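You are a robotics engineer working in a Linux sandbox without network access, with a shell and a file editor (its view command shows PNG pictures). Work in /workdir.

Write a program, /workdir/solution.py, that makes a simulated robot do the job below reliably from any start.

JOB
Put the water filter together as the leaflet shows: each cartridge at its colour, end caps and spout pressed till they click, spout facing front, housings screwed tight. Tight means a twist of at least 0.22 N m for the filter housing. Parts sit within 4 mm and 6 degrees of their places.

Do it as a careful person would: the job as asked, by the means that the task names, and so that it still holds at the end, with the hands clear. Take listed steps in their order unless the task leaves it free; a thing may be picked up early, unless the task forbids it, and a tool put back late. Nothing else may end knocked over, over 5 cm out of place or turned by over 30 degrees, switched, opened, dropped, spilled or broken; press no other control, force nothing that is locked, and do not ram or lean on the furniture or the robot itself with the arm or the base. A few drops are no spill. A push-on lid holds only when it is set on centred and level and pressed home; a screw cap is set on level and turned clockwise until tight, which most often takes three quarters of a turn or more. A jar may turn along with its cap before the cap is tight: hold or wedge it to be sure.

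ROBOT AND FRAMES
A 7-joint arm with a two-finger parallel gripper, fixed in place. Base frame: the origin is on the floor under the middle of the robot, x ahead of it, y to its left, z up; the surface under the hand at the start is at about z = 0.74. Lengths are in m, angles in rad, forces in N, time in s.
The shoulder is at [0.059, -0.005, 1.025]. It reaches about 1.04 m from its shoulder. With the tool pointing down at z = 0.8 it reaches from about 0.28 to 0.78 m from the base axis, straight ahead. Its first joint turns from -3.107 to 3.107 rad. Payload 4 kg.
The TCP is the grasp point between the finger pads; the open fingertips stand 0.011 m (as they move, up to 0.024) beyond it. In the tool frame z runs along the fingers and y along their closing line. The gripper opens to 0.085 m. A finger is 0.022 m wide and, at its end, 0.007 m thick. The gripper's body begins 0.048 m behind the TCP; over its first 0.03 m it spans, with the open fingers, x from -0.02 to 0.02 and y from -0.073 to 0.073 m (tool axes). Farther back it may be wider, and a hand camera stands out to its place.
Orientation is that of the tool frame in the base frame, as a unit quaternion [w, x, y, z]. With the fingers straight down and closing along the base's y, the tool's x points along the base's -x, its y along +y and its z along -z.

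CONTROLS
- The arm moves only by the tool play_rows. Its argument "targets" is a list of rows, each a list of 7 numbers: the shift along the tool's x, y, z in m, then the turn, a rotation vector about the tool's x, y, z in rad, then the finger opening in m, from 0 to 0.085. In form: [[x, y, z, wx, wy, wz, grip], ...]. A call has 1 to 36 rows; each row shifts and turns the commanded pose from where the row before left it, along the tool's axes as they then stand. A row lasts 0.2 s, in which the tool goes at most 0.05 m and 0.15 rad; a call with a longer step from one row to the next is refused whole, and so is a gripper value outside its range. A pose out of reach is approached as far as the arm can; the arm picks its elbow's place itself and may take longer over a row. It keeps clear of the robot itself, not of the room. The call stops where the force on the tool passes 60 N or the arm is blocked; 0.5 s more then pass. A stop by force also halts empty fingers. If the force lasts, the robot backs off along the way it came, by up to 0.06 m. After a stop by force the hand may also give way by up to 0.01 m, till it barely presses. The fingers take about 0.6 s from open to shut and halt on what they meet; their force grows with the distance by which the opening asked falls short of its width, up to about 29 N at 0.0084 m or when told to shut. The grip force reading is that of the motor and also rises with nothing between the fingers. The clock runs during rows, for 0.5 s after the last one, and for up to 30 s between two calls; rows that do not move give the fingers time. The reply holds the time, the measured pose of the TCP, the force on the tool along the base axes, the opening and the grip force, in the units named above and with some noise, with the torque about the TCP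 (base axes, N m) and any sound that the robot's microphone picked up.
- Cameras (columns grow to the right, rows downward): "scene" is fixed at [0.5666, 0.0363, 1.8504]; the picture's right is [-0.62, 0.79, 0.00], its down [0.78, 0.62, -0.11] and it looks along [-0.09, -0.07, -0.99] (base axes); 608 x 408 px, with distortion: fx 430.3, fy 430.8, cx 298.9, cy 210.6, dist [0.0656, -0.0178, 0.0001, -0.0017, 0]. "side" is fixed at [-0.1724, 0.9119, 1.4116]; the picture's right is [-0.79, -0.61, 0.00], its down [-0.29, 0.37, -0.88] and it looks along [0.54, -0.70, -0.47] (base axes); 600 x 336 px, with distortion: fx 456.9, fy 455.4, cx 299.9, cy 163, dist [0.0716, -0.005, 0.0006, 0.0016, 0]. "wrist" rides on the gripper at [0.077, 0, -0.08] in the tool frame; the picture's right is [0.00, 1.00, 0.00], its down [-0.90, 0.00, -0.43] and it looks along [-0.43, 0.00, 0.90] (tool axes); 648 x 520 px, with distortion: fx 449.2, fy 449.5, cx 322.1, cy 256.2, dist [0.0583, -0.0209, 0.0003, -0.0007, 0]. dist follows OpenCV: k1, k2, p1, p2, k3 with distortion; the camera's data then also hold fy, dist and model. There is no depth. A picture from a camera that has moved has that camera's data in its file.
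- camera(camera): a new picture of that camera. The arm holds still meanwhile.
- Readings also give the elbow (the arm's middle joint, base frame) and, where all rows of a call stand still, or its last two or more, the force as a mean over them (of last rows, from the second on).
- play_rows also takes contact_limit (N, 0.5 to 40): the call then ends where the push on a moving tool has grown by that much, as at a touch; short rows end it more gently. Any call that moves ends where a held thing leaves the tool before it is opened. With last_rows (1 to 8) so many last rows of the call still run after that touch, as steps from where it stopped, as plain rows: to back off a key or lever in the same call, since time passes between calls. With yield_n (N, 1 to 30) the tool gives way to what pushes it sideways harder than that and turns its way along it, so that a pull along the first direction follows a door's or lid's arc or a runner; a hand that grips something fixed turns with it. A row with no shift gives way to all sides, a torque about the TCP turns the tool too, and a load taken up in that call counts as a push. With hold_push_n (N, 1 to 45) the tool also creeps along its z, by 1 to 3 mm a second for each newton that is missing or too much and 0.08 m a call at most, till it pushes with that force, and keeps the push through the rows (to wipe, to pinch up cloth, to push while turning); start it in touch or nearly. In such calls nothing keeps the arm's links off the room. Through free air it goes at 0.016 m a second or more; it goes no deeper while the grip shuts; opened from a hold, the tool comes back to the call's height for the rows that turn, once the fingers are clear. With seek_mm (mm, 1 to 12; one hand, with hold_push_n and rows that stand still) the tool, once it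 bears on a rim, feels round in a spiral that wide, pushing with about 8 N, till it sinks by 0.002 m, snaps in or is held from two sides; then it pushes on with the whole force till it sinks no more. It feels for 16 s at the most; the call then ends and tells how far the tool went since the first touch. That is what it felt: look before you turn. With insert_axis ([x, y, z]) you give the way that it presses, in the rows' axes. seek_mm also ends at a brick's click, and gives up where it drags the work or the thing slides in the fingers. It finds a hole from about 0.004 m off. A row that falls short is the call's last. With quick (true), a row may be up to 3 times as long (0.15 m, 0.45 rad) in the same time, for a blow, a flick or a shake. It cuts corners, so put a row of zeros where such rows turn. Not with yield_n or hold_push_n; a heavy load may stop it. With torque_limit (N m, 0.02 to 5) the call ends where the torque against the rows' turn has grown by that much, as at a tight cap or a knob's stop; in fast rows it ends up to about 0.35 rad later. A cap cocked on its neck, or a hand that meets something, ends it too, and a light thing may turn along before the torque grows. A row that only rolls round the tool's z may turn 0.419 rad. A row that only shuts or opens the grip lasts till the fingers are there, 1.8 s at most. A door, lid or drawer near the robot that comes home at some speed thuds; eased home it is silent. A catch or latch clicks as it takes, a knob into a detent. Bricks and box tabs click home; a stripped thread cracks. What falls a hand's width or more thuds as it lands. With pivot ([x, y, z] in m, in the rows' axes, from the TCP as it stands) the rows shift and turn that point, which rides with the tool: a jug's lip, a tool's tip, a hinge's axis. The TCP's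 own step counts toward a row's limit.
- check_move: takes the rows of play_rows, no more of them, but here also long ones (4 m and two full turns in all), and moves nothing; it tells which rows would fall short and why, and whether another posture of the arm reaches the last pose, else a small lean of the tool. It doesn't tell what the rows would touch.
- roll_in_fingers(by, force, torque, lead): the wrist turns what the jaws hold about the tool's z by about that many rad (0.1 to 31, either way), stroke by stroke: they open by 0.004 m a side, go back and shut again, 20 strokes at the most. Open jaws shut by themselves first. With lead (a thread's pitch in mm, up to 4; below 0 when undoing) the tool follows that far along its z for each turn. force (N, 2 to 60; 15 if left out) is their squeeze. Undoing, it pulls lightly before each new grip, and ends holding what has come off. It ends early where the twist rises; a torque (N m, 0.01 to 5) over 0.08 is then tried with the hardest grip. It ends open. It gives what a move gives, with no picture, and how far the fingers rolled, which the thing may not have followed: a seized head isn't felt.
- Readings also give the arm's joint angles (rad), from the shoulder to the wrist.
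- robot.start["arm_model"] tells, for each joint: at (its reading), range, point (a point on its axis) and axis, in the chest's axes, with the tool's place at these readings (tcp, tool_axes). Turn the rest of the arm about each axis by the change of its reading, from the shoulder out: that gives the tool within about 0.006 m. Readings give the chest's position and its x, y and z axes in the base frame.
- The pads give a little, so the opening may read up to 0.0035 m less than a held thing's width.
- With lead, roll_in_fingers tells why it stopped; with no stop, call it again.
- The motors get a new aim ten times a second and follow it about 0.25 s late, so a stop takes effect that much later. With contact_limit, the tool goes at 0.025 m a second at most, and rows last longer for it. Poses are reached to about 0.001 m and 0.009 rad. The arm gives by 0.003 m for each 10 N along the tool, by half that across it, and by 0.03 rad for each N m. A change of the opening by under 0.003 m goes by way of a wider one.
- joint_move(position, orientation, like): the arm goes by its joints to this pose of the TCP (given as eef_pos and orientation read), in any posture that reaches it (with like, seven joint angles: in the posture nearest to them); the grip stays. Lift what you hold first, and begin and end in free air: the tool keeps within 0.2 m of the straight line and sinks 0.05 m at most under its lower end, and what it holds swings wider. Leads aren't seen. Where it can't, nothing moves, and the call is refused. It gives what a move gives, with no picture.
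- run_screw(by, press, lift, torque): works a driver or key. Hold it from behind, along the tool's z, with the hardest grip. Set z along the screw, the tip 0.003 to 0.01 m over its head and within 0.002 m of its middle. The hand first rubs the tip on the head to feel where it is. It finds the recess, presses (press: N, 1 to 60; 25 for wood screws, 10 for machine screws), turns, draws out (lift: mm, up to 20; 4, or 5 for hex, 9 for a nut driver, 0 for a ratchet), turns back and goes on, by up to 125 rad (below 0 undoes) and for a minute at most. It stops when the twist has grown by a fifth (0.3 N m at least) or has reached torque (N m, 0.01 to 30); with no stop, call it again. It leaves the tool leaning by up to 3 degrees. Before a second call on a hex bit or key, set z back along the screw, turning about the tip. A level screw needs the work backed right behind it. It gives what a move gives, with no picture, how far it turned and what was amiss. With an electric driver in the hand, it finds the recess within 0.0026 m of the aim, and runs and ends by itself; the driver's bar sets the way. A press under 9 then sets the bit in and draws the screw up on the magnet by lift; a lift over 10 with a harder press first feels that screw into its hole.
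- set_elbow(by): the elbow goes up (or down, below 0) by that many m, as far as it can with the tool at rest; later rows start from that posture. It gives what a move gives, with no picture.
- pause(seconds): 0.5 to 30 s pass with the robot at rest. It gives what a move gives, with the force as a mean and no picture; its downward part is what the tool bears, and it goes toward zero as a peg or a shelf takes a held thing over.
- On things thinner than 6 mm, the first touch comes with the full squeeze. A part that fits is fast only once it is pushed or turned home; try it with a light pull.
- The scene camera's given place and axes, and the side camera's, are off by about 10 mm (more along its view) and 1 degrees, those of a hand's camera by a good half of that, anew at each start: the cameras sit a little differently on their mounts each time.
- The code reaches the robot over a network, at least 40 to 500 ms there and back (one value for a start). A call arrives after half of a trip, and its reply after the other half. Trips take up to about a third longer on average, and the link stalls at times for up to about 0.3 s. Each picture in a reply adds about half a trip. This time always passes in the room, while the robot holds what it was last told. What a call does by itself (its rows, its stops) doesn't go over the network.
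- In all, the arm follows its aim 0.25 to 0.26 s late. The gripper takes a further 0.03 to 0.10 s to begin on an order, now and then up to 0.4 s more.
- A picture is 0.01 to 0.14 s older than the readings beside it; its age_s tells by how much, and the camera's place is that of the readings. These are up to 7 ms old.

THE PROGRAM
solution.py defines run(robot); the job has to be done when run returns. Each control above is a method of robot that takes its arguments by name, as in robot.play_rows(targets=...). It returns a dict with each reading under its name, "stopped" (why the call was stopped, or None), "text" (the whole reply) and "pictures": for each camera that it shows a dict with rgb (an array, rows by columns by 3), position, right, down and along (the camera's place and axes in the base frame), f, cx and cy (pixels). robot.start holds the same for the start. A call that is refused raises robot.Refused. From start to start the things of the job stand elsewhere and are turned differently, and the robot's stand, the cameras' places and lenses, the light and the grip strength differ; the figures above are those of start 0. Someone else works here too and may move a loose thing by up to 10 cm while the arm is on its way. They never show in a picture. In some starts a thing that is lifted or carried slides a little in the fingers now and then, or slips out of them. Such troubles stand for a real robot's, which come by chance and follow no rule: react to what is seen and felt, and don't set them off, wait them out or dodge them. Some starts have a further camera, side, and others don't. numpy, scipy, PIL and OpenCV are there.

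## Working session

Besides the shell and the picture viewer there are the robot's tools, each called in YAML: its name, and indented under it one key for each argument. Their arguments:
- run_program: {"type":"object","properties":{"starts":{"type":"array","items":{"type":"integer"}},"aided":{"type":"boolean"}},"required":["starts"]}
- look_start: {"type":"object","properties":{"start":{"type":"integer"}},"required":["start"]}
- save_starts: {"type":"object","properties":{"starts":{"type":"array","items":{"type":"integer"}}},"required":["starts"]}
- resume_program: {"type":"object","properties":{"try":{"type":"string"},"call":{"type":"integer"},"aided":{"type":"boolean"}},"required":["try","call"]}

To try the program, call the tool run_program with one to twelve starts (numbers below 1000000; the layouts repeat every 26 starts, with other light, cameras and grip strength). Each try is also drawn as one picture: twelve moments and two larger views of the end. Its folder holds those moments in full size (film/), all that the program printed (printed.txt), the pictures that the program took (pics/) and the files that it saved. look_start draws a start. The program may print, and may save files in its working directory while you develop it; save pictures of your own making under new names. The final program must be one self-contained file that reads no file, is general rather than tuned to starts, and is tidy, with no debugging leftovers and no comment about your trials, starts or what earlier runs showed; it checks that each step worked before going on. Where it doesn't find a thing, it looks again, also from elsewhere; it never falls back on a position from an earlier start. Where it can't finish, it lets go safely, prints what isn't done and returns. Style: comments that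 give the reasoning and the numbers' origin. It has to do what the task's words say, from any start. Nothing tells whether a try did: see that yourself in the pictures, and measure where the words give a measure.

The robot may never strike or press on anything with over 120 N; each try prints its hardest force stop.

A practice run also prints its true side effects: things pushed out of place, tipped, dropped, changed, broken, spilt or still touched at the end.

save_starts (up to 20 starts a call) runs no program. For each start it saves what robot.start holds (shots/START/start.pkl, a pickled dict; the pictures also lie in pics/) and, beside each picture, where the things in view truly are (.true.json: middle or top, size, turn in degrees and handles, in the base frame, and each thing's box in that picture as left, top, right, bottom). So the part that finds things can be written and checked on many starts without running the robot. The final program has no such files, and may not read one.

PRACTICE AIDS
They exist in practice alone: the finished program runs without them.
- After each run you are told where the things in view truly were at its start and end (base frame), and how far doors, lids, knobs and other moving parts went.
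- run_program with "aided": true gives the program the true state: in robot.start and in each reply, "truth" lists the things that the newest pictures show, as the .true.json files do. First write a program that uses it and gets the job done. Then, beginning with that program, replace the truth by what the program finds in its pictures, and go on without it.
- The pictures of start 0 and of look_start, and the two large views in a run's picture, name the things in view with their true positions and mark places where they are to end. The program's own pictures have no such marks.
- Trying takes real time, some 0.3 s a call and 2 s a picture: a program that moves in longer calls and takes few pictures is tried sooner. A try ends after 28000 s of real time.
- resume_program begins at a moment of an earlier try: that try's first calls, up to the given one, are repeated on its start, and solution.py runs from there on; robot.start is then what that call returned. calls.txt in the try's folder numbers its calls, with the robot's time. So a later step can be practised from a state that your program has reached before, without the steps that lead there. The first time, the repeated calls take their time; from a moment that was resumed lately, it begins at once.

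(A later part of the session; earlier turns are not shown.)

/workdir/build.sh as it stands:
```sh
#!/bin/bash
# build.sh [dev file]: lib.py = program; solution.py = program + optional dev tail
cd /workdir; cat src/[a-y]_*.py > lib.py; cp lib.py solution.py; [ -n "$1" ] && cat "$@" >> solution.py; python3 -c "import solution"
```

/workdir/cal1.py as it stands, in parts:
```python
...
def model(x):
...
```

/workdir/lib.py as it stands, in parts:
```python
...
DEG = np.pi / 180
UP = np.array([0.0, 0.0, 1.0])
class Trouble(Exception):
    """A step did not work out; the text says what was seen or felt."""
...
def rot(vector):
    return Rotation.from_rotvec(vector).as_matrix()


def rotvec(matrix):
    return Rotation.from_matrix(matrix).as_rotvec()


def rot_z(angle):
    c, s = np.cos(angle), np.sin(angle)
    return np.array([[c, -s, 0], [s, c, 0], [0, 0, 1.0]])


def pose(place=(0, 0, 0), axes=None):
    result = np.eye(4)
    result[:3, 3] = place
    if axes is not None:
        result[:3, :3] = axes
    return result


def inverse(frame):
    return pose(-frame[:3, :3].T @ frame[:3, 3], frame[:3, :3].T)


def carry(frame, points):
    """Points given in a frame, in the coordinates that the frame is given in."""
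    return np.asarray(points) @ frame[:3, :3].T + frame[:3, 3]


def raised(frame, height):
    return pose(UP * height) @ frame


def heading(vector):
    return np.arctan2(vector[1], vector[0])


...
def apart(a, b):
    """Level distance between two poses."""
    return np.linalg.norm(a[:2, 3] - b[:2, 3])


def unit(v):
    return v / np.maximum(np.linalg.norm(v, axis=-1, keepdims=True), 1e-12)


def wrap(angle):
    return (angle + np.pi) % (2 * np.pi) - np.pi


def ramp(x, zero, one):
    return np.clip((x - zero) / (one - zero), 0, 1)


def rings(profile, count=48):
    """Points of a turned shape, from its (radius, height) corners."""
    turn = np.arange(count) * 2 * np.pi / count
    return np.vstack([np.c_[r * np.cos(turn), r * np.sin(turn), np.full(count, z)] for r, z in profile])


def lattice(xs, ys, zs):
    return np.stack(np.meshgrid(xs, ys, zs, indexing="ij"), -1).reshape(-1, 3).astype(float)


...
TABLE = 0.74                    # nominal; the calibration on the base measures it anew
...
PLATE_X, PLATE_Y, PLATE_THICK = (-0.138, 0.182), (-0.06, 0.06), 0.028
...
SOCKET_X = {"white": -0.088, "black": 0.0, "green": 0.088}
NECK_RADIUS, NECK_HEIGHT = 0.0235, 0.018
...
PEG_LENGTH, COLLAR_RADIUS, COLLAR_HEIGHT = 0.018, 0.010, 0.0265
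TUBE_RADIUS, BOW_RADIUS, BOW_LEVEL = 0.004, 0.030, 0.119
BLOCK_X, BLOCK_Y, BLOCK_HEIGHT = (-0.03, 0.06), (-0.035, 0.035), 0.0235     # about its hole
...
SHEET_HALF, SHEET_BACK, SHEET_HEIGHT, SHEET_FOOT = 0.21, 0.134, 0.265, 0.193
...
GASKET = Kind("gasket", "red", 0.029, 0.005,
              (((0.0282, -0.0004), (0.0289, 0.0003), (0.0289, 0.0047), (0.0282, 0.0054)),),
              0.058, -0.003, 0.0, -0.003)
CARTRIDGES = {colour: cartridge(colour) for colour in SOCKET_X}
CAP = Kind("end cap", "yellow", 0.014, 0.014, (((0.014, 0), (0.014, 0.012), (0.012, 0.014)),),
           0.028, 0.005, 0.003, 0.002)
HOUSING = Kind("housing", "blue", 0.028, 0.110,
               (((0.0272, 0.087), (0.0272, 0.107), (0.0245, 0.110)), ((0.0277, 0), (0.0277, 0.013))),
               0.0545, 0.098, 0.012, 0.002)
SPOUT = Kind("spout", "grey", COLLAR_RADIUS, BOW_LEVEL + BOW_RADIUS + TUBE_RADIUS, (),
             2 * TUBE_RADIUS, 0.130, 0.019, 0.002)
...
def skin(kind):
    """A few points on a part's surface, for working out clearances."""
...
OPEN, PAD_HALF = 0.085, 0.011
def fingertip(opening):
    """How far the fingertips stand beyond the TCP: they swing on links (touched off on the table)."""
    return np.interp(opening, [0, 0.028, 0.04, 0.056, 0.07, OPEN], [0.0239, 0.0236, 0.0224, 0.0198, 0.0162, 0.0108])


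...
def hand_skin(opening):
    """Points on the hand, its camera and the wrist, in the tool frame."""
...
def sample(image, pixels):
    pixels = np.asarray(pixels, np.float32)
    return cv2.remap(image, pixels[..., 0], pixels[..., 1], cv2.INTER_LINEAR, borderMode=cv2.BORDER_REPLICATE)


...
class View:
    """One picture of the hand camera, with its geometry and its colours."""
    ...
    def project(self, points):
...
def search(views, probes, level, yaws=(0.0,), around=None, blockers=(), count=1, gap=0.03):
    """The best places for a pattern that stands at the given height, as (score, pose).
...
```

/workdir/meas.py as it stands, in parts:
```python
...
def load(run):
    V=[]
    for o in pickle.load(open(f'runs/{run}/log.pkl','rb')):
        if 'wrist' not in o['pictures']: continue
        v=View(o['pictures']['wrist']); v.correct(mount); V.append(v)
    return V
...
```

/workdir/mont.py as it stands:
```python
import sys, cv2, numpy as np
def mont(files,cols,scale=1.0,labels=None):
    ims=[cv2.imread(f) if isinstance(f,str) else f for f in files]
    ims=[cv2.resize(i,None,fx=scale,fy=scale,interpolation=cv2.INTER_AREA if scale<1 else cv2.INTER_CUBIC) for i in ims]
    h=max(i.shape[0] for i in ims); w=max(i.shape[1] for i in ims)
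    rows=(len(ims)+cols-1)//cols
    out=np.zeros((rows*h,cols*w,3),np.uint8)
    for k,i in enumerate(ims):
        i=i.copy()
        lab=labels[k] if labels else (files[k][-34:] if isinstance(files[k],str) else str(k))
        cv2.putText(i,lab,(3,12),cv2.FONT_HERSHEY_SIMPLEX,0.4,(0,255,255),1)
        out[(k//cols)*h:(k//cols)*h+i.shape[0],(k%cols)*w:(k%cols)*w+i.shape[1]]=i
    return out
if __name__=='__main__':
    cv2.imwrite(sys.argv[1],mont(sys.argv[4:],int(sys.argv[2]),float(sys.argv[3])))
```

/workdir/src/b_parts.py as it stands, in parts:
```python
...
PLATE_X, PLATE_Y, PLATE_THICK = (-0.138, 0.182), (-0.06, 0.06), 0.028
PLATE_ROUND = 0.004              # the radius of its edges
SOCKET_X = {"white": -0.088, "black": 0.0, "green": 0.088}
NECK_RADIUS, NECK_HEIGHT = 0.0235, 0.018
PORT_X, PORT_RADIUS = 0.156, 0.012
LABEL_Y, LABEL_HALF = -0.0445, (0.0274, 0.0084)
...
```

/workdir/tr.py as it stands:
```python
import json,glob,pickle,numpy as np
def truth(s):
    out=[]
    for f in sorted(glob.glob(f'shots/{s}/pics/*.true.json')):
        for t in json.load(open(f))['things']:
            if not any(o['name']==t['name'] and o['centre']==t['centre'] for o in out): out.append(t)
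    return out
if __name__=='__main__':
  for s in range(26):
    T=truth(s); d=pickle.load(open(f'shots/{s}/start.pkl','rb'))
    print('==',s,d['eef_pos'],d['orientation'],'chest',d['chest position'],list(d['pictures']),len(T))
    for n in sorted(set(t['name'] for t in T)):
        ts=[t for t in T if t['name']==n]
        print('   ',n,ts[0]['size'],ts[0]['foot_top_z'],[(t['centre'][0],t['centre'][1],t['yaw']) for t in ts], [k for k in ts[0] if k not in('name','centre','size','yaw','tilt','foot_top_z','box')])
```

View /workdir/v/a.png

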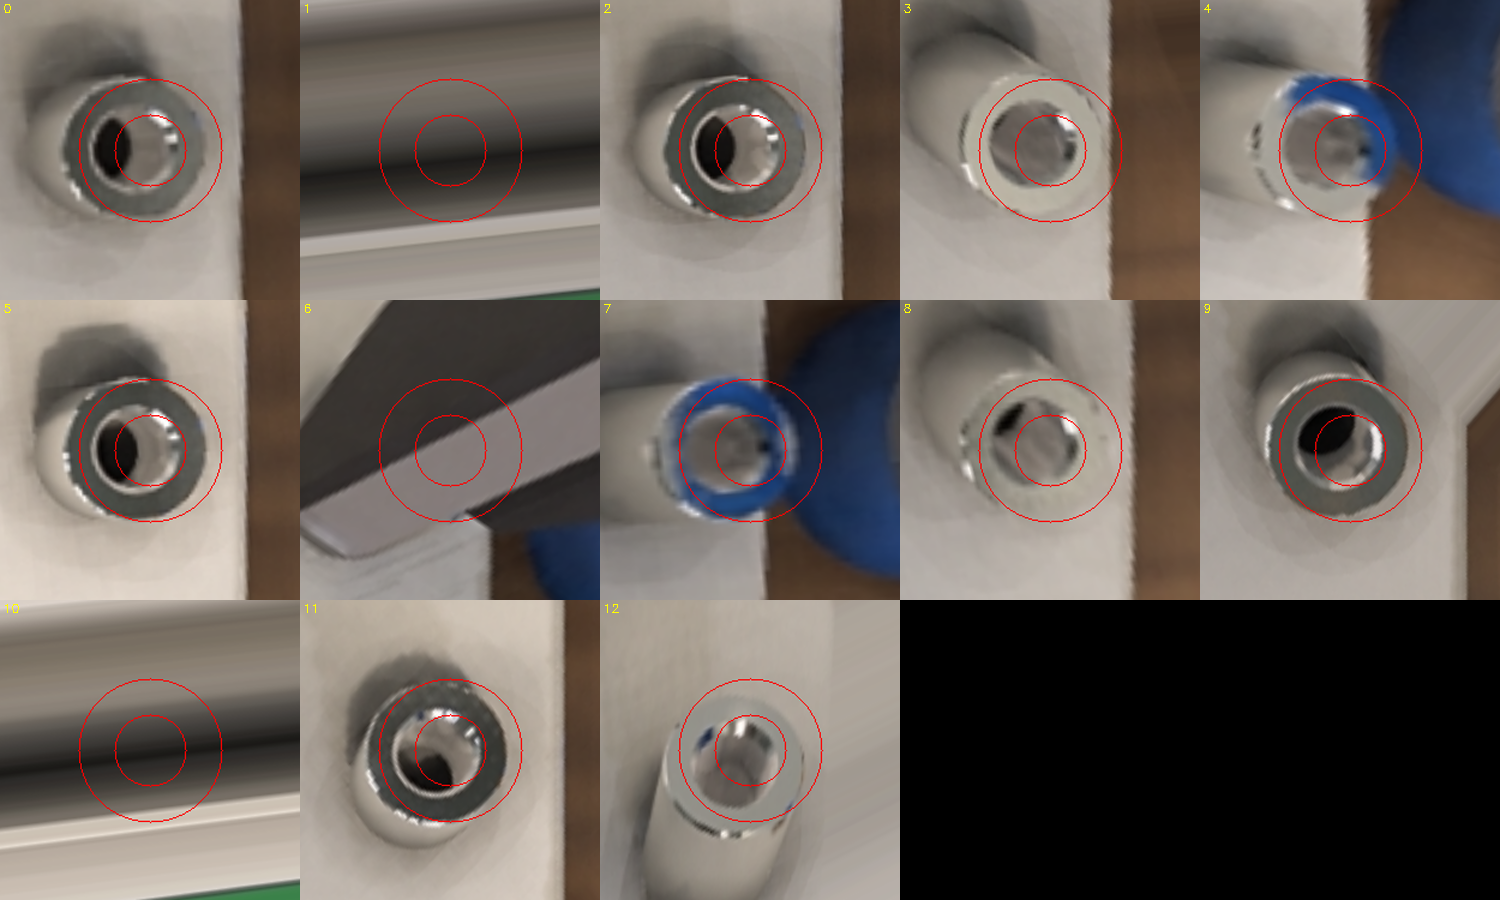

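```bash
cd /workdir && cat > t4.py <<'E'
from lib import *
import lib,pickle,time
from mont import mont
L=pickle.load(open('runs/005_start1/log.pkl','rb'))
base,mount=pickle.load(open('s1.pkl','rb'))
X=[View(o['pictures']['wrist'],.085,mount) for o in L]
ims=[]
for v in [X[i] for i in (2,8,10,20,26)]:
    xs=np.arange(-.025,.025,.0002)
    g=lattice(xs,xs,[.016]).reshape(len(xs),len(xs),3).transpose(1,0,2)[::-1]+[.154,0,0]
    im=sample(v.rgb,v.project(carry(base,g))).astype(np.uint8)[...,::-1].copy()
    for r in (.007,.012): cv2.circle(im,(125,124),int(r/.0002),(0,0,255),1)
    ims.append(im)
for sx in (0,.088):
  for v in [X[i] for i in (2,8,10,20,26)]:
    xs=np.arange(-.0375,.0375,.0003)
    g=lattice(xs,xs,[.018]).reshape(len(xs),len(xs),3).transpose(1,0,2)[::-1]+[sx,0,0]
    im=sample(v.rgb,v.project(carry(base,g))).astype(np.uint8)[...,::-1].copy()
    for r in (.0195,.0235): cv2.circle(im,(125,124),int(r/.0003),(0,0,255),1)
    ims.append(im)
cv2.imwrite('v/a.png',mont(ims,5,1.2))
E
python3 t4.py
```

```text
(no output)
```

View /workdir/v/a.png

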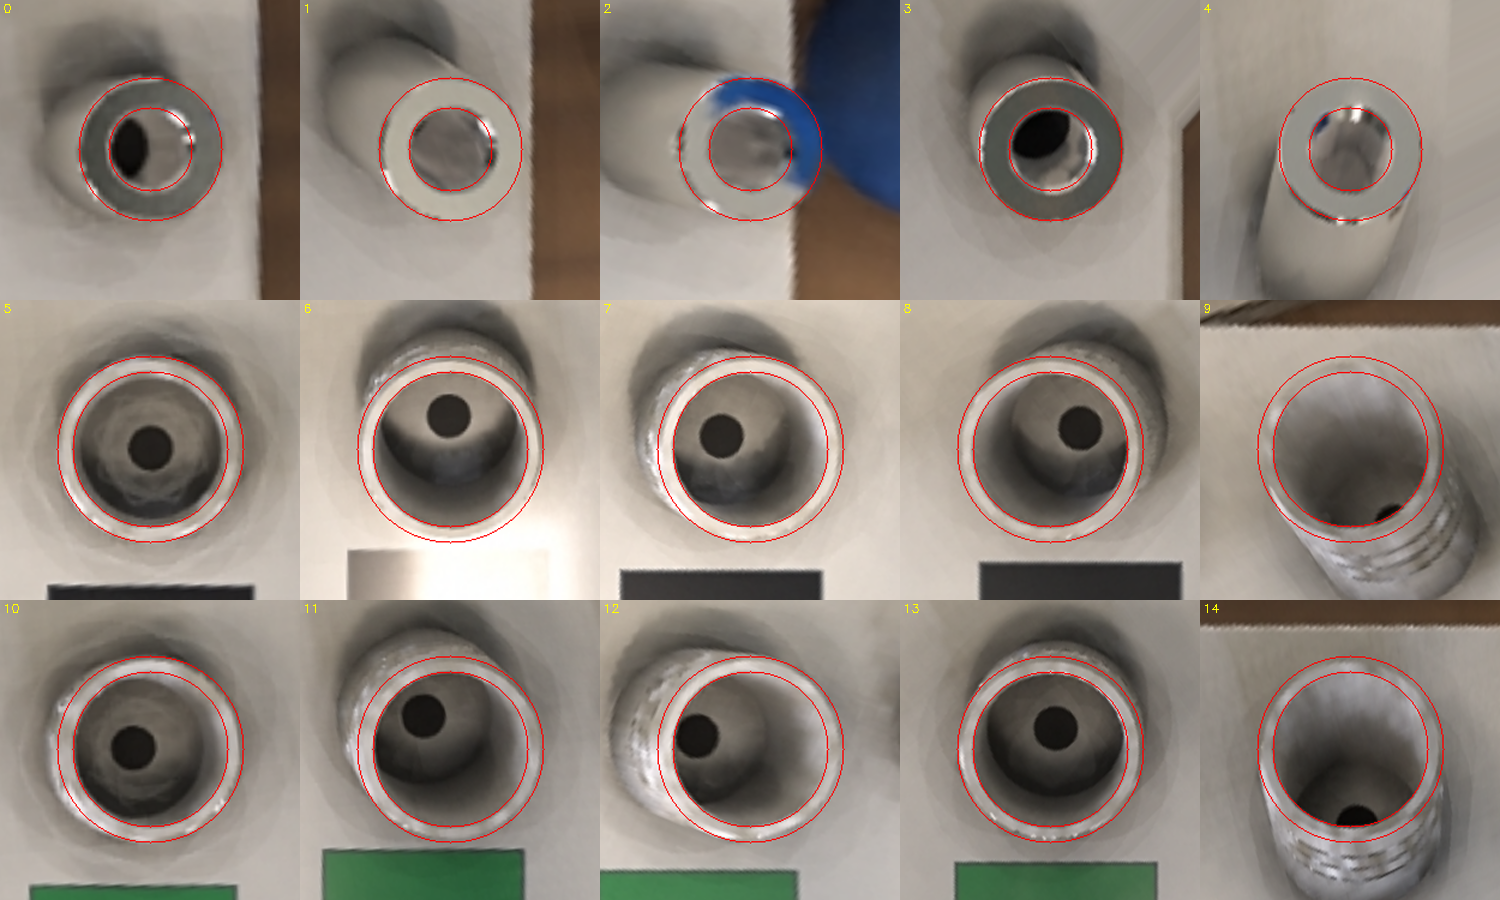

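```bash
cd /workdir && python3 - <<'E'
import re
s=open('src/b_parts.py').read()
s=s.replace("PLATE_ROUND = 0.004              # the radius of its edges","PLATE_ROUND = 0.0043            # the radius of its edges")
s=s.replace("NECK_RADIUS, NECK_HEIGHT = 0.0235, 0.018","NECK_RADIUS, NECK_HEIGHT = 0.023, 0.018")
s=s.replace("PORT_X, PORT_RADIUS = 0.156, 0.012","PORT_X, PORT_RADIUS, PORT_HEIGHT = 0.154, 0.012, 0.016")
open('src/b_parts.py','w').write(s)
E
cat > lay.py <<'E'
from lib import *
from tr import truth
def layout(s):
    T=truth(s); out={}
    def P(t,z,dyaw=0): return pose([t['centre'][0],t['centre'][1],z],rot_z((t['yaw']+dyaw)*DEG))
    for t in T:
        n=t['name']
        if n=='water filter base': out['base']=P(t,.768)@pose([-.012,0,0])
        elif n=='housing gasket': out.setdefault('gasket',[]).append(P(t,.756))
        elif n=='cartridge end cap': out.setdefault('cap',[]).append(P(t,.74))
        elif n=='filter housing': out.setdefault('housing',[]).append(P(t,.74))
        elif n.endswith('cartridge'): out[{'sediment':'white','carbon':'black','mineral':'green'}[n.split()[0]]]=P(t,.74)
        elif n=='spout block': out['block']=P(t,.74,270)@pose([-.015,0,0])
        elif n=='water filter leaflet': out['leaflet']=P(t,.74,90)@pose([-.0965,0,0])
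    return out
if __name__=='__main__':
  for s in range(26):
    L=layout(s); b=L['base']; port=carry(b,[PORT_X,0,0])-[.06,0,0]; blk=L['block'][:3,3]-[.06,0,0] if 'block' in L else np.zeros(3)
    print(s,'port r %.3f'%np.hypot(*port[:2]),'final back dir rel radial %4.0f'%(wrap(heading(b[:,1])-heading(port))/DEG),
      'block r %.3f back dir %4.0f'%(np.hypot(*blk[:2]),wrap(heading(-L['block'][:,0])-heading(blk))/DEG) if 'block' in L else '', [len(L.get(k,[])) for k in('gasket','cap','housing')], 'leaf' ,np.round(L['leaflet'][:2,3],2) if 'leaflet' in L else None)
E
./build.sh; python3 lay.py
```

```text
0 port r 0.512 final back dir rel radial   83 block r 0.804 back dir   47 [3, 3, 3] leaf None
1 port r 0.510 final back dir rel radial    4 block r 0.755 back dir   -9 [3, 3, 3] leaf [ 0.72 -0.03]
2 port r 0.637 final back dir rel radial   94  [3, 3, 3] leaf None
3 port r 0.532 final back dir rel radial  124 block r 0.780 back dir   32 [3, 3, 3] leaf None
4 port r 0.443 final back dir rel radial  -36  [3, 3, 3] leaf None
5 port r 0.303 final back dir rel radial -132  [3, 3, 3] leaf None
6 port r 0.438 final back dir rel radial -146  [3, 3, 3] leaf None
7 port r 0.547 final back dir rel radial   89  [3, 3, 3] leaf None
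8 port r 0.648 final back dir rel radial   68 block r 0.780 back dir    3 [3, 3, 3] leaf [ 0.82 -0.02]
9 port r 0.678 final back dir rel radial   92  [3, 3, 3] leaf None
10 port r 0.284 final back dir rel radial  -68  [3, 3, 3] leaf None
11 port r 0.439 final back dir rel radial  -77 block r 0.762 back dir   -3 [3, 3, 3] leaf None
12 port r 0.249 final back dir rel radial  -85  [3, 3, 3] leaf None
13 port r 0.397 final back dir rel radial  -42 block r 0.651 back dir   42 [3, 3, 3] leaf None
14 port r 0.556 final back dir rel radial   99  [3, 3, 3] leaf None
15 port r 0.569 final back dir rel radial  148  [3, 3, 3] leaf None
16 port r 0.416 final back dir rel radial  -53 block r 0.721 back dir   34 [3, 3, 3] leaf None
17 port r 0.616 final back dir rel radial  100  [3, 3, 3] leaf None
18 port r 0.496 final back dir rel radial  124  [3, 3, 3] leaf None
19 port r 0.401 final back dir rel radial -100  [3, 3, 3] leaf None
20 port r 0.607 final back dir rel radial   94 block r 0.719 back dir   24 [3, 3, 3] leaf [ 0.77 -0.12]
21 port r 0.635 final back dir rel radial   80  [3, 3, 3] leaf None
22 port r 0.646 final back dir rel radial   38 block r 0.749 back dir   68 [3, 3, 3] leaf [ 0.79 -0.  ]
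23 port r 0.613 final back dir rel radial   78 block r 0.758 back dir   31 [3, 3, 3] leaf None
24 port r 0.343 final back dir rel radial  -87  [3, 3, 3] leaf None
25 port r 0.594 final back dir rel radial  100  [3, 3, 3] leaf [ 0.74 -0.08]
```

```bash
cd /workdir && cat > src/d_room.py <<'E'


# ---------------------------------------------------------------- reach and clearance

@dataclass
class Solid:
    """A box or an upright cylinder, in its own frame, that the hand has to keep clear of."""
    frame: np.ndarray
    half: np.ndarray
    round: bool = False
    floor: bool = False         # parts stand on it, so fingertips do come near it

    def distance(self, points):
        q = abs(carry(inverse(self.frame), points))
        out = q - self.half
        if self.round:
            out = np.stack([np.hypot(q[..., 0], q[..., 1]) - self.half[0], out[..., 2]], -1)
        return np.linalg.norm(np.maximum(out, 0), axis=-1) + np.minimum(out.max(-1), 0)

    def corners(self):
        x, y, z = self.half
        return carry(self.frame, rings([(x, -z), (x, z)], 16) if self.round else lattice([-x, x], [-y, y], [-z, z]))


def box(frame, xs, ys, zs, floor=False):
    spans = np.array([xs, ys, zs], float)
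    return Solid(frame @ pose(spans.mean(1)), np.ptp(spans, axis=1) / 2, floor=floor)


def post(frame, radius, z0, z1):
    return Solid(frame @ pose([0, 0, (z0 + z1) / 2]), np.array([radius, radius, (z1 - z0) / 2]), round=True)


def part_solids(kind, frame):
    if kind is SPOUT:
        return [post(frame, COLLAR_RADIUS, 0, BOW_LEVEL),
                box(frame, (-0.006, 2 * BOW_RADIUS + 0.006), (-0.008, 0.008), (BOW_LEVEL - 0.02, kind.height))]
    return [post(frame, kind.radius, 0, kind.height)]


def clearances(tools, points, solids, floor_gain=1):
    """For each tool pose, the least distance from the tool's points to the solids."""
    tools = np.asarray(tools)
    spots = points @ tools[:, :3, :3].transpose(0, 2, 1) + tools[:, None, :3, 3]
    return np.min([s.distance(spots).min(1) * (floor_gain if s.floor else 1) for s in solids], 0)


# The arm's upper arm, forearm, and wrist to TCP, from the joint points of its model.
SHOULDER, UPPER_ARM, FOREARM, WRIST = np.array([0.06, 0.0, 1.025]), 0.4208, 0.3144, 0.3096
NEAREST, FARTHEST = 0.29, 0.722         # shoulder to wrist: short of folded (0.244) and of straight (0.735)
ELBOW_UP = [0.0, 0.4, 0.0, 1.3, 0.0, 1.4, 0.0]      # the posture used throughout: last joint in mid range


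def bearing(place):
    return heading(place - SHOULDER)


def hand_axes(yaw, tilt):
    """Fingers down, the camera's side towards yaw, and the fingers leant that way by tilt."""
    return rot_z(yaw) @ rot([0, -tilt, 0]) @ np.diag([1.0, -1, -1])


def strain(tool):
    """How near a pose takes the arm to its limits, with the elbow up: 0 is easy, over 1 is too far."""
    x, y, z = tool[:3, :3].T
    to_wrist = tool[:3, 3] - WRIST * z - SHOULDER
    span, along = np.linalg.norm(to_wrist), unit(to_wrist)
    elbow_along = (UPPER_ARM ** 2 - FOREARM ** 2 + span ** 2) / (2 * span)
    elbow_up = np.sqrt(max(UPPER_ARM ** 2 - elbow_along ** 2, 0))
    forearm = unit(along * (span - elbow_along) - unit(UP - along * along[2]) * elbow_up)
    bend = np.arccos(np.clip(forearm @ z, -1, 1))               # limit 2.04; at 0 the wrist flips
    roll = abs(np.arctan2(forearm @ y, forearm @ x))            # limit 3.05; the elbow's own swing adds to it
    return max(0.0, (span - 0.68) / (FARTHEST + 0.001 - 0.68), (0.36 - span) / (0.36 - NEAREST + 0.001),
               (bend - 1.7) / 0.25, (0.6 - bend) / 0.35, (roll - 1.2) / 1.1)


def within_reach(tool):
    """The pose, drawn in towards the shoulder or pushed away from it as far as the arm needs."""
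    to_wrist = tool[:3, 3] - WRIST * tool[:3, 2] - SHOULDER
    span = np.linalg.norm(to_wrist)
    level = unit(to_wrist * [1, 1, 0]) * np.sqrt(max(np.clip(span, NEAREST, FARTHEST) ** 2 - to_wrist[2] ** 2, 0))
    return pose(level - to_wrist * [1, 1, 0]) @ tool


def straight(a, b, shares):
    turn = rotvec(a[:3, :3].T @ b[:3, :3])
    return [pose(a[:3, 3] + s * (b - a)[:3, 3], a[:3, :3] @ rot(s * turn)) for s in shares]


def swing(a, b, shares):
    """Poses from a to b on an arc round the shoulder, with the hand turning through its middle position."""
    def split(tool):
        around = bearing(tool[:3, 3])
        local = pose(axes=rot_z(-around)) @ pose(-SHOULDER) @ tool
        yaw = heading(local[:3, 0] - np.cross(UP, -local[:3, 1]))
        return np.array([around, yaw]), pose(local[:3, 3], rot_z(-yaw) @ local[:3, :3])

    (angles_a, local_a), (angles_b, local_b) = split(a), split(b)
    poses = []
    for s, local in zip(shares, straight(local_a, local_b, shares)):
        around, yaw = angles_a + s * (angles_b - angles_a)
        poses.append(pose(SHOULDER, rot_z(around)) @ pose(local[:3, 3], rot_z(yaw) @ local[:3, :3]))
    return poses


def eased(a, b, step, turn_step=0.1):
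    """Shares of the way from a to b, one a row, that start and end slowly."""
    turn = np.linalg.norm(rotvec(a[:3, :3].T @ b[:3, :3]))
    count = int(np.ceil(1.5 * max(np.linalg.norm((b - a)[:3, 3]) / step, turn / turn_step, 0.1)))
    s = np.arange(1, count + 1) / count
    return s * s * (3 - 2 * s)


def route(start, goal, points, solids, margin=0.015):
    """The lowest way up, across and down that keeps the tool's points clear of the solids, as three legs."""
    ends = np.minimum(clearances([start, goal], points, solids) - 0.002, 0.004)
    shares = np.linspace(0, 1, 25)
    for level in np.arange(min(start[2, 3], goal[2, 3]), 1.3, 0.015):
        a, b = (raised(end, max(0, level - end[2, 3])) for end in (start, goal))
        across = [within_reach(p) for p in swing(a, b, shares)]
        if clearances(across, points, solids).min() < margin:
            continue
        up, down = ([within_reach(p) for p in straight(*leg, shares[::3])] for leg in ((start, a), (goal, b)))
        if all(clearances(leg, points, solids).min() > least for leg, least in zip((up, down), ends)):
            return a, b
    raise Trouble("there is no clear way for the hand")


def grip_pose(kind, yaw, tilt):
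    """Where the tool is, in an upright part's frame, when it holds the part."""
    axes, tip = hand_axes(yaw, tilt), fingertip(kind.grip_width)
    # On the spout the pads lie over the bow's first bend, which keeps it from turning in them.
    spot = np.array([0.006 if kind is SPOUT else 0, 0, kind.grip_level])
    place = spot - axes[:, 2] * (tip - kind.grip_inset)
    lowest = place[2] - tip * np.cos(tilt) - PAD_HALF * abs(np.sin(tilt))
    return raised(pose(place, axes), max(0, kind.tip_floor - lowest))
E
./build.sh; cat > t5.py <<'E'
from lib import *
import re
# compare the posture model with logged joint angles
for l in open('runs/006_start1/log.txt'):
    m=re.search(r'eef_pos: (\[.*?\]).*orientation: (\[.*?\]).*joint angles: (\[.*?\])',l)
    if not m: continue
    p,q,j=map(eval,m.groups())
    T=pose(p,Rotation.from_quat([*q[1:],q[0]]).as_matrix())
    print(round(strain(T),2),j,'OUT' if 'out of reach' in l else '')
E
python3 t5.py | head -50
```

```text
1.76 [0.518, 0.347, 0.773, 1.346, -0.237, 1.539, -2.908] 
0.0 [0.012, 0.304, 0.021, 1.321, -0.005, 1.518, 0.01] 
0.0 [0.4, 0.351, -0.138, 1.478, 0.131, 0.976, -0.23] 
0.68 [0.476, 0.618, -0.079, 1.641, 0.241, 0.37, -0.29] 
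0.0 [0.436, 0.499, -0.14, 1.496, 0.194, 0.635, -0.229] 
1.73 [0.922, 0.93, 0.41, 2.468, -0.101, -1.384, -0.365] 
1.71 [0.979, 0.456, 0.482, 2.443, -0.035, -0.922, -0.209] 
1.27 [0.672, 1.295, -0.709, 0.066, 0.932, 1.855, 1.236] OUT
1.29 [0.684, 1.295, -0.7, 0.021, 0.935, 1.883, 1.262] OUT
1.27 [0.681, 1.297, -0.696, 0.021, 0.932, 1.888, 1.201] OUT
1.27 [0.674, 1.271, -0.696, 0.047, 0.929, 1.89, 1.19] OUT
0.71 [0.927, 0.572, 0.009, 1.88, 0.578, 0.349, -0.995] 
0.0 [0.822, 0.421, -0.138, 1.759, 0.447, 0.621, -0.82] 
1.13 [0.696, 1.302, -0.201, 0.26, 0.08, 1.913, -0.335] 
1.47 [0.714, 1.328, -0.194, 0.086, 0.079, 2.059, -0.333] OUT
0.0 [0.85, 0.979, -0.271, 0.974, 0.435, 1.4, 0.791] 
0.0 [0.855, 0.897, -0.278, 0.827, 0.414, 1.609, 0.855] 
0.0 [0.29, 0.344, 0.096, 1.421, -0.033, 1.375, -0.195] 
0.28 [-0.475, 0.335, -0.003, 1.944, -0.396, 0.503, 0.789] 
0.0 [-0.421, 0.19, 0.063, 1.728, -0.272, 0.85, 0.625] 
1.39 [-0.548, 1.175, -0.237, 0.218, 0.016, 2.044, -0.618] 
1.39 [-0.548, 1.176, -0.234, 0.216, 0.014, 2.044, -0.618] OUT
1.71 [-1.225, 0.274, -0.757, 2.525, 0.131, -0.394, 0.03] OUT
0.91 [-2.346, 0.29, -1.969, 2.302, 0.661, 0.143, -0.531] 
0.0 [-0.347, 0.967, -0.974, 0.998, 0.96, 1.777, 0.635] 
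0.34 [-0.262, 0.888, -0.908, 0.752, 0.918, 1.962, 0.801] 
0.0 [-1.173, 0.401, -0.897, 1.473, 0.466, 0.918, -0.318] 
0.1 [-0.754, 0.6, -0.606, 1.456, 0.817, 0.707, -0.81] 
0.0 [-0.775, 0.552, -0.667, 1.3, 0.703, 0.887, -0.663] 
1.68 [-0.635, 0.695, -0.557, 2.33, 2.587, 1.22, -2.716] 
1.38 [-0.735, 0.314, -0.616, 2.206, 2.349, 0.768, -2.501] 
0.86 [-0.054, 0.951, -0.408, 1.283, 1.475, 1.522, -2.194] 
0.65 [-0.058, 0.812, -0.431, 1.173, 1.428, 1.585, -1.965] 
1.25 [-1.695, 1.052, -1.248, 1.977, 2.969, 0.099, -1.841] 
0.84 [-1.747, 0.761, -1.279, 1.857, 2.644, -0.164, -1.768] 
0.0 [-0.038, 0.939, 1.525, 1.332, 1.707, -1.447, -3.054] OUT
0.0 [-0.037, 0.99, 1.642, 1.311, 1.628, -1.548, -3.061] OUT
0.0 [-0.038, 0.988, 1.642, 1.311, 1.628, -1.548, -3.061] OUT
0.0 [-0.049, 1.051, 1.775, 1.297, 1.525, -1.665, -3.061] OUT
0.0 [0.26, 0.796, 1.667, 1.201, 2.288, -1.888, -2.564] 
0.0 [1.166, 0.864, 1.857, 1.787, 2.323, -1.648, -2.386] 
0.36 [1.045, 1.18, 1.494, 2.1, 1.88, -1.311, -2.14] 
0.45 [1.038, 1.19, 1.47, 2.108, 1.855, -1.302, -2.128] 
0.54 [1.03, 1.206, 1.443, 2.114, 1.827, -1.285, -2.119] 
0.54 [1.031, 1.206, 1.443, 2.114, 1.827, -1.286, -2.117] 
0.36 [1.049, 1.164, 1.484, 2.103, 1.888, -1.295, -2.157] 
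0.43 [1.042, 1.178, 1.459, 2.107, 1.866, -1.283, -2.14] 
0.53 [1.035, 1.204, 1.442, 2.11, 1.831, -1.278, -2.126] 
0.53 [1.035, 1.204, 1.442, 2.11, 1.831, -1.278, -2.126] 
0.36 [1.049, 1.161, 1.477, 2.103, 1.89, -1.29, -2.15] 
```

```bash
cd /workdir && sed -i 's/yaw = heading(local\[:3, 0\] - np.cross(UP, -local\[:3, 1\]))/yaw = heading(np.cross(UP, local[:3, 1]))/' src/d_room.py && cat > src/e_arm.py <<'E'


# ---------------------------------------------------------------- the arm

class Arm:
    """Moves in absolute poses, and pictures of the hand camera."""

    def __init__(self, robot):
        self.robot, self.reply = robot, robot.start
        self.opening = OPEN             # as last ordered
        self.bias = np.eye(4)           # from the tool's pose as read to its pose by the camera
        self.mount = np.zeros(6)        # shift and turn of the camera from its nominal seat
        self.wood = None
        self.heard = ""

    @property
    def reading(self):
        w, x, y, z = self.reply["orientation"]
        return pose(self.reply["eef_pos"], Rotation.from_quat([x, y, z, w]).as_matrix())

    @property
    def tool(self):
        return self.reading @ self.bias

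    @property
    def width(self):
        return self.reply["width"]

    def call(self, control, **arguments):
        """Use one of the robot's controls; gives why it stopped, if it did."""
        self.reply = getattr(self.robot, control)(**arguments)
        self.heard += self.reply["text"]
        return self.reply["stopped"]

    def follow(self, poses, **options):
        chain = [self.tool, *poses]
        steps = [inverse(a) @ b for a, b in zip(chain, chain[1:])]
        rows = [[*map(float, step[:3, 3]), *map(float, rotvec(step[:3, :3])), float(self.opening)] for step in steps]
        for first in range(0, len(rows), 36):
            stopped = self.call("play_rows", targets=rows[first:first + 36], **options)
            if stopped:
                return stopped
        return None

    def move(self, goal, step=0.03, path=straight):
        """Go through free air, by at most this step a row."""
        start = self.tool
        stopped = self.follow([within_reach(p) for p in path(start, goal, eased(start, goal, step))])
        if stopped:
            raise Trouble(f"a move was stopped: {stopped}")

    def settle(self, goal, within=0.0003):
        """The joints stick by some 0.5 mm, so small errors take more than one correction."""
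        for _ in range(5):
            error = inverse(self.tool) @ goal
            if np.linalg.norm(error[:3, 3]) < within and np.linalg.norm(rotvec(error[:3, :3])) < 15 * within:
                return
            self.move(goal, 0.015)

    def feel(self, goal, limit):
        """Go straight and slowly, till the push has grown by the limit; tells whether it did."""
        start = self.tool
        count = int(np.linalg.norm((goal - start)[:3, 3]) / 0.003) + 1
        return bool(self.follow(straight(start, goal, np.arange(1, count + 1) / count), contact_limit=limit))

    def hold_still(self, rows=2, **options):
        return self.follow([self.tool] * rows, **options)

    def set_fingers(self, opening):
        self.opening = min(opening, OPEN)
        self.hold_still(1)

    def look(self):
        picture = self.robot.camera(camera="wrist")["pictures"]["wrist"]
        view = View(picture, self.width, self.mount, self.wood)
        self.bias = inverse(self.reading) @ view.tool
        return view

    def take_posture(self, goal):
        x, y, z, w = Rotation.from_matrix(goal[:3, :3]).as_quat().tolist()
        like = [bearing(goal[:3, 3]), *ELBOW_UP[1:]]
        self.call("joint_move", position=goal[:3, 3].tolist(), orientation=[w, x, y, z], like=like)
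E
cat > src/f_bench.py <<'E'


# ---------------------------------------------------------------- what stands where

@dataclass(eq=False)
class Part:
    kind: Kind
    pose: np.ndarray
    state: str = "loose"        # or "held", or "fitted"


class Bench:
    """The places of the base, the parts and the other things, as last seen."""

    def __init__(self):
        self.base = self.leaflet = self.block = self.rest = None
        self.parts = []

    @property
    def table(self):
        return TABLE if self.base is None else self.base[2, 3] - PLATE_THICK

    def solids(self, without=None, spare=0.0):
        """Everything to keep clear of; loose parts are widened by spare."""
        solids = [box(pose([0, 0, self.table]), (-2, 2), (-2, 2), (-1, 0), floor=True)]
        if self.base is not None:
            solids += [box(self.base, PLATE_X, PLATE_Y, (-PLATE_THICK, 0), floor=True),
                       post(self.base @ pose([PORT_X, 0, 0]), PORT_RADIUS, 0, PORT_HEIGHT)]
            solids += [post(self.base @ pose([x, 0, 0]), NECK_RADIUS, 0, NECK_HEIGHT) for x in SOCKET_X.values()]
        if self.leaflet is not None:
            solids.append(box(self.leaflet @ pose(axes=rot([0, np.arctan2(SHEET_BACK, SHEET_HEIGHT), 0])),
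                              (-0.006, 0.1), (-SHEET_HALF - 0.005, SHEET_HALF + 0.005),
                              (0, np.hypot(SHEET_BACK, SHEET_HEIGHT) + 0.005)))
        if self.block is not None:
            solids.append(box(self.block, BLOCK_X, BLOCK_Y, (0, BLOCK_HEIGHT), floor=True))
        for part in self.parts:
            if part is not without and part.state != "held":
                for solid in part_solids(part.kind, part.pose):
                    solid.half[:2] += spare if part.state == "loose" else 0
                    solids.append(solid)
        return solids
E
cat > src/g_plan.py <<'E'


def grip_cost(kind, frame, grip, opening, lift, solids):
    """How awkward it is to hold a part at this frame, to lift it, and to come and go with open fingers."""
    tool = frame @ grip
    effort = max(strain(tool), strain(raised(tool, lift)), strain(backed_off(kind, frame, tool)))
    if effort > 1:
        return np.inf
    way = [raised(tool, lift), *straight(tool, backed_off(kind, frame, tool), [0, 0.33, 0.67, 1])]
    gap = clearances(way, hand_skin(opening), solids, floor_gain=8).min()
    if gap < 0.002:
        return np.inf
    return effort ** 2 + 3 * ramp(gap, 0.02, 0) ** 2 + 0.05 * abs(wrap(heading(tool[:, 0]) - bearing(tool[:3, 3])))


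def backed_off(kind, frame, tool):
    """The tool drawn back along its fingers till they are 10 mm over the part."""
    top = carry(frame, skin(kind))[:, 2].max()
    tips = carry(tool, [0, 0, fingertip(kind.grip_width)])[2] - PAD_HALF * abs(tool[2, 0])
    return tool @ pose([0, 0, max(top + 0.01 - tips, 0) / tool[2, 2]])
E
./build.sh; cat > t6.py <<'E'
from lib import *
from lay import layout,truth
import time,sys
def bench(s):
    L=layout(s); B=Bench(); B.base=L['base']; B.leaflet=L.get('leaflet')
    sp=[t for t in truth(s) if t['name']=='filter spout']
    if sp:
        t=sp[0]; S=pose([*t['centre'][:2],.7635],rot_z((t['yaw']+270)*DEG))@pose([-.030,0,0]); B.parts.append(Part(SPOUT,S))
    for k,n in((GASKET,'gasket'),(CAP,'cap'),(HOUSING,'housing')): B.parts+=[Part(k,p) for p in L[n]]
    for c in CARTRIDGES:
        if c in L: B.parts.append(Part(CARTRIDGES[c],L[c]))
    return B
if __name__=='__main__':
  for s in range(26):
    B=bench(s); out=[]; t0=time.time()
    for kind,z,entry in ((GASKET,0,.018),(None,0,.018),(CAP,.085,.008),(HOUSING,.005,.096),(SPOUT,.016,.018)):
        for c,x in (SOCKET_X.items() if kind is not SPOUT else [('',PORT_X)]):
            k=kind or CARTRIDGES[c]; seat=B.base@pose([x,0,z],rot_z(-np.pi/2))
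            ps=[p for p in B.parts if p.kind is k and p.state=='loose']
            if not ps: out.append('--'); continue
            p=min(ps,key=lambda p:np.hypot(*p.pose[:2,3])); sol=B.solids(without=p); best=(np.inf,)
            allyaw=np.arange(0,360,15)*DEG
            for tilt in np.arange(0,56,5)*DEG:
                if 2*tilt**2>best[0]: break
                yaws=allyaw if k not in(GASKET,SPOUT) else np.array([0,180])*DEG if k is SPOUT else np.array([70,90,110,-70,-90,-110])*DEG
                a=min((grip_cost(k,p.pose,grip_pose(k,y,tilt),min(OPEN,k.grip_width+.02),.022 if k is SPOUT else .008,sol),y) for y in yaws)
                if a[0]==np.inf: continue
                sol2=[o for o in sol if not (o.round and apart(o.frame,seat)<.01)]
                b=min((grip_cost(k,seat,grip_pose(k,y,tilt),k.grip_width+.01,entry+.006,sol2),y) for y in allyaw)
                best=min(best,(a[0]+b[0]+2*tilt**2,tilt,a[0],b[0]))
            out.append('%s%2.0f/%.1f/%.1f'%(k.name[0],best[1]/DEG,best[2],best[3]) if best[0]<np.inf else k.name+'FAIL')
            p.pose=seat; p.state='fitted'
    print(s,' '.join(out),round(time.time()-t0))
E
python3 t6.py
```

```text
0 gasketFAIL gasketFAIL gasketFAIL w 5/0.0/0.7 b 5/0.0/0.1 g 0/0.0/0.0 e 0/0.0/0.4 e 0/0.0/0.0 e 0/0.0/0.0 h 0/0.0/0.4 h 0/0.0/0.0 h10/0.0/0.0 s35/0.4/0.3 4
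1 gasketFAIL gasketFAIL gasketFAIL w10/0.1/0.0 b20/0.0/0.1 g10/0.0/0.0 e 0/0.0/0.0 e 0/0.0/0.0 e15/0.1/0.0 h 0/0.0/0.0 h 0/0.0/0.0 h 0/0.0/0.0 s20/0.0/0.0 3
2 gasketFAIL gasketFAIL gasketFAIL w15/0.1/0.1 b15/0.1/0.1 g 0/0.0/0.0 e 0/0.0/0.0 e 0/0.0/0.0 e 5/0.0/0.0 h 0/0.0/0.0 h 0/0.0/0.0 h 0/0.0/0.0 s25/0.0/0.0 3
3 gasketFAIL gasketFAIL gasketFAIL w15/0.0/0.2 b30/0.2/1.0 g 5/0.0/0.0 e 0/0.0/0.0 e 0/0.0/0.0 e 0/0.0/0.0 h 0/0.0/0.0 h 0/0.0/0.0 h 0/0.0/0.0 s25/0.1/0.0 2
4 gasketFAIL gasketFAIL gasketFAIL w10/0.0/0.0 b25/0.3/0.1 g 5/0.0/0.0 e 0/0.0/0.0 e 0/0.0/0.0 e15/0.0/0.0 h 0/0.0/0.0 h 0/0.0/0.0 h 5/0.0/0.0 s10/0.1/0.0 3
5 gasketFAIL gasketFAIL gasketFAIL w 5/0.0/0.0 b25/0.6/0.5 g 0/0.0/0.0 e 0/0.0/0.0 e 0/0.0/0.0 e 5/0.1/0.0 h 0/0.0/0.0 h 0/0.0/0.0 h 5/0.0/0.0 s15/0.0/0.2 3
6 gasketFAIL gasketFAIL gasketFAIL w 5/0.0/0.0 b15/0.1/0.0 g 5/0.0/0.0 e 0/0.0/0.0 e 0/0.0/0.0 e10/0.1/0.0 h 0/0.0/0.0 h 0/0.0/0.0 h 0/0.0/0.0 s20/0.2/0.0 3
7 gasketFAIL gasketFAIL gasketFAIL w 0/0.0/0.2 b10/0.1/0.1 g 0/0.0/0.0 e 0/0.0/0.0 e 0/0.0/0.0 e 0/0.0/0.0 h 0/0.0/0.0 h 0/0.0/0.0 h 0/0.0/0.0 s30/0.0/0.1 3
8 gasketFAIL gasketFAIL gasketFAIL w20/0.0/0.2 b25/0.1/0.2 g 0/0.0/0.0 e 0/0.0/0.0 e 0/0.0/0.0 e 0/0.0/0.0 h 0/0.0/0.0 h 0/0.0/0.0 h 0/0.0/0.0 s20/0.1/0.0 3
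9 gasketFAIL gasketFAIL gasketFAIL w15/0.1/0.1 b20/0.0/0.2 g10/0.0/0.0 e 0/0.0/0.0 e 5/0.0/0.0 e10/0.0/0.0 h 0/0.0/0.0 h 0/0.0/0.0 h15/0.0/0.0 s35/0.0/0.0 3
10 gasketFAIL gasketFAIL gasketFAIL w10/0.0/0.0 b25/0.1/0.5 g15/0.3/0.3 e 0/0.0/0.0 e 0/0.0/0.0 e10/0.2/0.1 h 0/0.0/0.0 h 0/0.0/0.0 h 0/0.0/0.0 s 0/0.0/0.0 3
11 gasketFAIL gasketFAIL gasketFAIL w 5/0.0/0.0 b25/0.2/0.1 g 0/0.0/0.0 e 5/0.0/0.0 e 0/0.0/0.0 e10/0.0/0.0 h10/0.0/0.0 h 0/0.0/0.0 h 0/0.0/0.0 s20/0.0/0.0 2
12 gasketFAIL gasketFAIL gasketFAIL w15/0.1/0.0 b15/0.2/0.2 g 0/0.0/0.1 e 0/0.0/0.0 e 0/0.0/0.0 e 0/0.0/0.0 h 0/0.0/0.0 h 0/0.0/0.0 h 0/0.0/0.0 s10/0.0/0.5 2
13 gasketFAIL gasketFAIL gasketFAIL w10/0.0/0.0 b25/0.0/0.2 g 5/0.0/0.0 e 0/0.0/0.0 e 0/0.0/0.0 e10/0.0/0.0 h 0/0.0/0.0 h 0/0.0/0.0 h 0/0.0/0.0 s 5/0.0/0.0 3
14 gasketFAIL gasketFAIL gasketFAIL w 0/0.0/0.1 b20/0.1/0.3 g 5/0.0/0.0 e 0/0.0/0.0 e 0/0.0/0.0 e10/0.0/0.0 h 0/0.0/0.0 h 0/0.0/0.0 h 5/0.0/0.0 s15/0.1/0.0 2
15 gasketFAIL gasketFAIL gasketFAIL w25/0.3/0.3 b25/0.3/0.2 g 5/0.0/0.0 e 0/0.0/0.0 e 5/0.0/0.0 e10/0.0/0.0 h 0/0.0/0.0 h 0/0.0/0.0 h 0/0.0/0.0 s 0/0.0/0.0 3
16 gasketFAIL gasketFAIL gasketFAIL w10/0.0/0.0 b30/0.2/0.3 g20/0.0/0.1 e 0/0.0/0.0 e 5/0.0/0.0 e 5/0.0/0.0 h 0/0.0/0.0 h 0/0.0/0.0 h 0/0.0/0.0 s15/0.0/0.0 3
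17 gasketFAIL gasketFAIL gasketFAIL w 5/0.1/0.1 b25/0.1/0.3 g 0/0.0/0.0 e 0/0.0/0.0 e 5/0.0/0.0 e 5/0.0/0.0 h 0/0.0/0.0 h 0/0.0/0.0 h 0/0.0/0.0 s30/0.2/0.0 3
18 gasketFAIL gasketFAIL gasketFAIL w10/0.0/0.3 b10/0.1/0.1 g 0/0.0/0.0 e 0/0.0/0.0 e 0/0.0/0.0 e 0/0.0/0.0 h 0/0.0/0.0 h 0/0.0/0.0 h 0/0.0/0.0 s30/0.0/0.1 2
19 gasketFAIL gasketFAIL gasketFAIL w10/0.1/0.0 b30/0.0/0.3 g10/0.0/0.0 e 0/0.0/0.0 e 0/0.0/0.0 e10/0.1/0.0 h 5/0.0/0.0 h 0/0.0/0.0 h 0/0.0/0.0 s20/0.0/0.0 3
20 gasketFAIL gasketFAIL gasketFAIL w15/0.0/0.2 b25/0.0/0.4 g 5/0.0/0.0 e 0/0.0/0.0 e 0/0.0/0.0 e 0/0.0/0.0 h 0/0.0/0.0 h 0/0.0/0.0 h 5/0.0/0.0 s15/0.0/0.0 3
21 gasketFAIL gasketFAIL gasketFAIL w10/0.1/0.1 b35/0.6/1.0 g 5/0.0/0.0 e 0/0.0/0.0 e 0/0.0/0.0 e20/0.0/0.0 h 0/0.0/0.0 h 0/0.0/0.0 h 5/0.0/0.0 s30/0.2/0.0 4
22 gasketFAIL gasketFAIL gasketFAIL w 5/0.0/0.0 b25/0.0/0.1 g 5/0.0/0.0 e 0/0.0/0.0 e 0/0.0/0.0 e15/0.0/0.0 h 0/0.0/0.0 h 0/0.0/0.0 h 5/0.0/0.0 s35/0.8/0.1 3
23 gasketFAIL gasketFAIL gasketFAIL w10/0.0/0.1 b20/0.3/0.1 g 0/0.0/0.0 e 0/0.0/0.0 e 5/0.0/0.0 e10/0.0/0.0 h 0/0.0/0.0 h 0/0.0/0.0 h 0/0.0/0.0 s20/0.1/0.0 3
24 gasketFAIL gasketFAIL gasketFAIL w20/0.0/0.0 b25/0.1/0.2 g 0/0.0/0.0 e 0/0.0/0.0 e 0/0.0/0.0 e15/0.0/0.0 h 0/0.0/0.0 h 0/0.0/0.0 h 5/0.0/0.0 s 5/0.0/0.0 3
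25 gasketFAIL gasketFAIL gasketFAIL w 5/0.0/0.1 b10/0.0/0.0 g 0/0.0/0.0 e 0/0.0/0.0 e 0/0.0/0.0 e 0/0.0/0.0 h 0/0.0/0.0 h 0/0.0/0.0 h 0/0.0/0.0 s20/0.1/0.0 3
```

```bash
cd /workdir && df -h . | tail -1; ls runs/006_start1/pics | head -8; cat runs/006_start1/pics/*wrist.json | head -c 900; echo; head -12 runs/006_start1/calls.txt | cut -c1-250; cat runs/006_start1/printed.txt | tail -30 | cut -c1-250; du -sh runs/*
```

```text
/dev/vda        252G  1.6G   80G   2% /
000_scene.json
000_scene.png
000_side.json
000_side.png
000_wrist.json
000_wrist.png
006_wrist.json
006_wrist.png
{"position": [0.4611, -0.0783, 1.0677], "right": [-0.0015, 1.0, -0.0004], "down": [0.9028, 0.0015, 0.43], "along": [0.43, 0.0004, -0.9028], "f": 449.2, "cx": 322.1, "cy": 256.2, "fy": 449.5, "dist": [0.0583, -0.0209, 0.0003, -0.0007, 0], "model": "radial", "age_s": 0.029}{"position": [0.6432, 0.3232, 1.0078], "right": [0.426, -0.9047, -0.0041], "down": [-0.9022, -0.4244, -0.0775], "along": [0.0684, 0.0367, -0.997], "f": 449.2, "cx": 322.1, "cy": 256.2, "fy": 449.5, "dist": [0.0583, -0.0209, 0.0003, -0.0007, 0], "model": "radial", "age_s": 0.022}{"position": [0.4943, 0.2544, 0.9759], "right": [0.4189, -0.9081, 0.0015], "down": [-0.6442, -0.2984, -0.7043], "along": [0.64, 0.294, -0.7099], "f": 449.2, "cx": 322.1, "cy": 256.2, "fy": 449.5, "dist": [0.0583, -0.0209, 0.0003, -0.0007, 0], "model": "radial", "age_s": 0.021}{"position": [0.6067, 0.4733, 0.9759], "right": [0.9478, 0.3179, 0.0241]
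1 1.4 s play_rows
2 10.7 s joint_move
3 13.5 s play_rows
4 15.2 s play_rows
5 15.4 s camera
6 17.5 s play_rows
7 20.5 s play_rows
8 20.7 s camera
9 22.2 s play_rows
10 27.0 s play_rows
11 27.2 s camera
12 28.4 s play_rows
1.1M	runs/003_start1
21M	runs/004_start1
47M	runs/005_start1
38M	runs/006_start1
```

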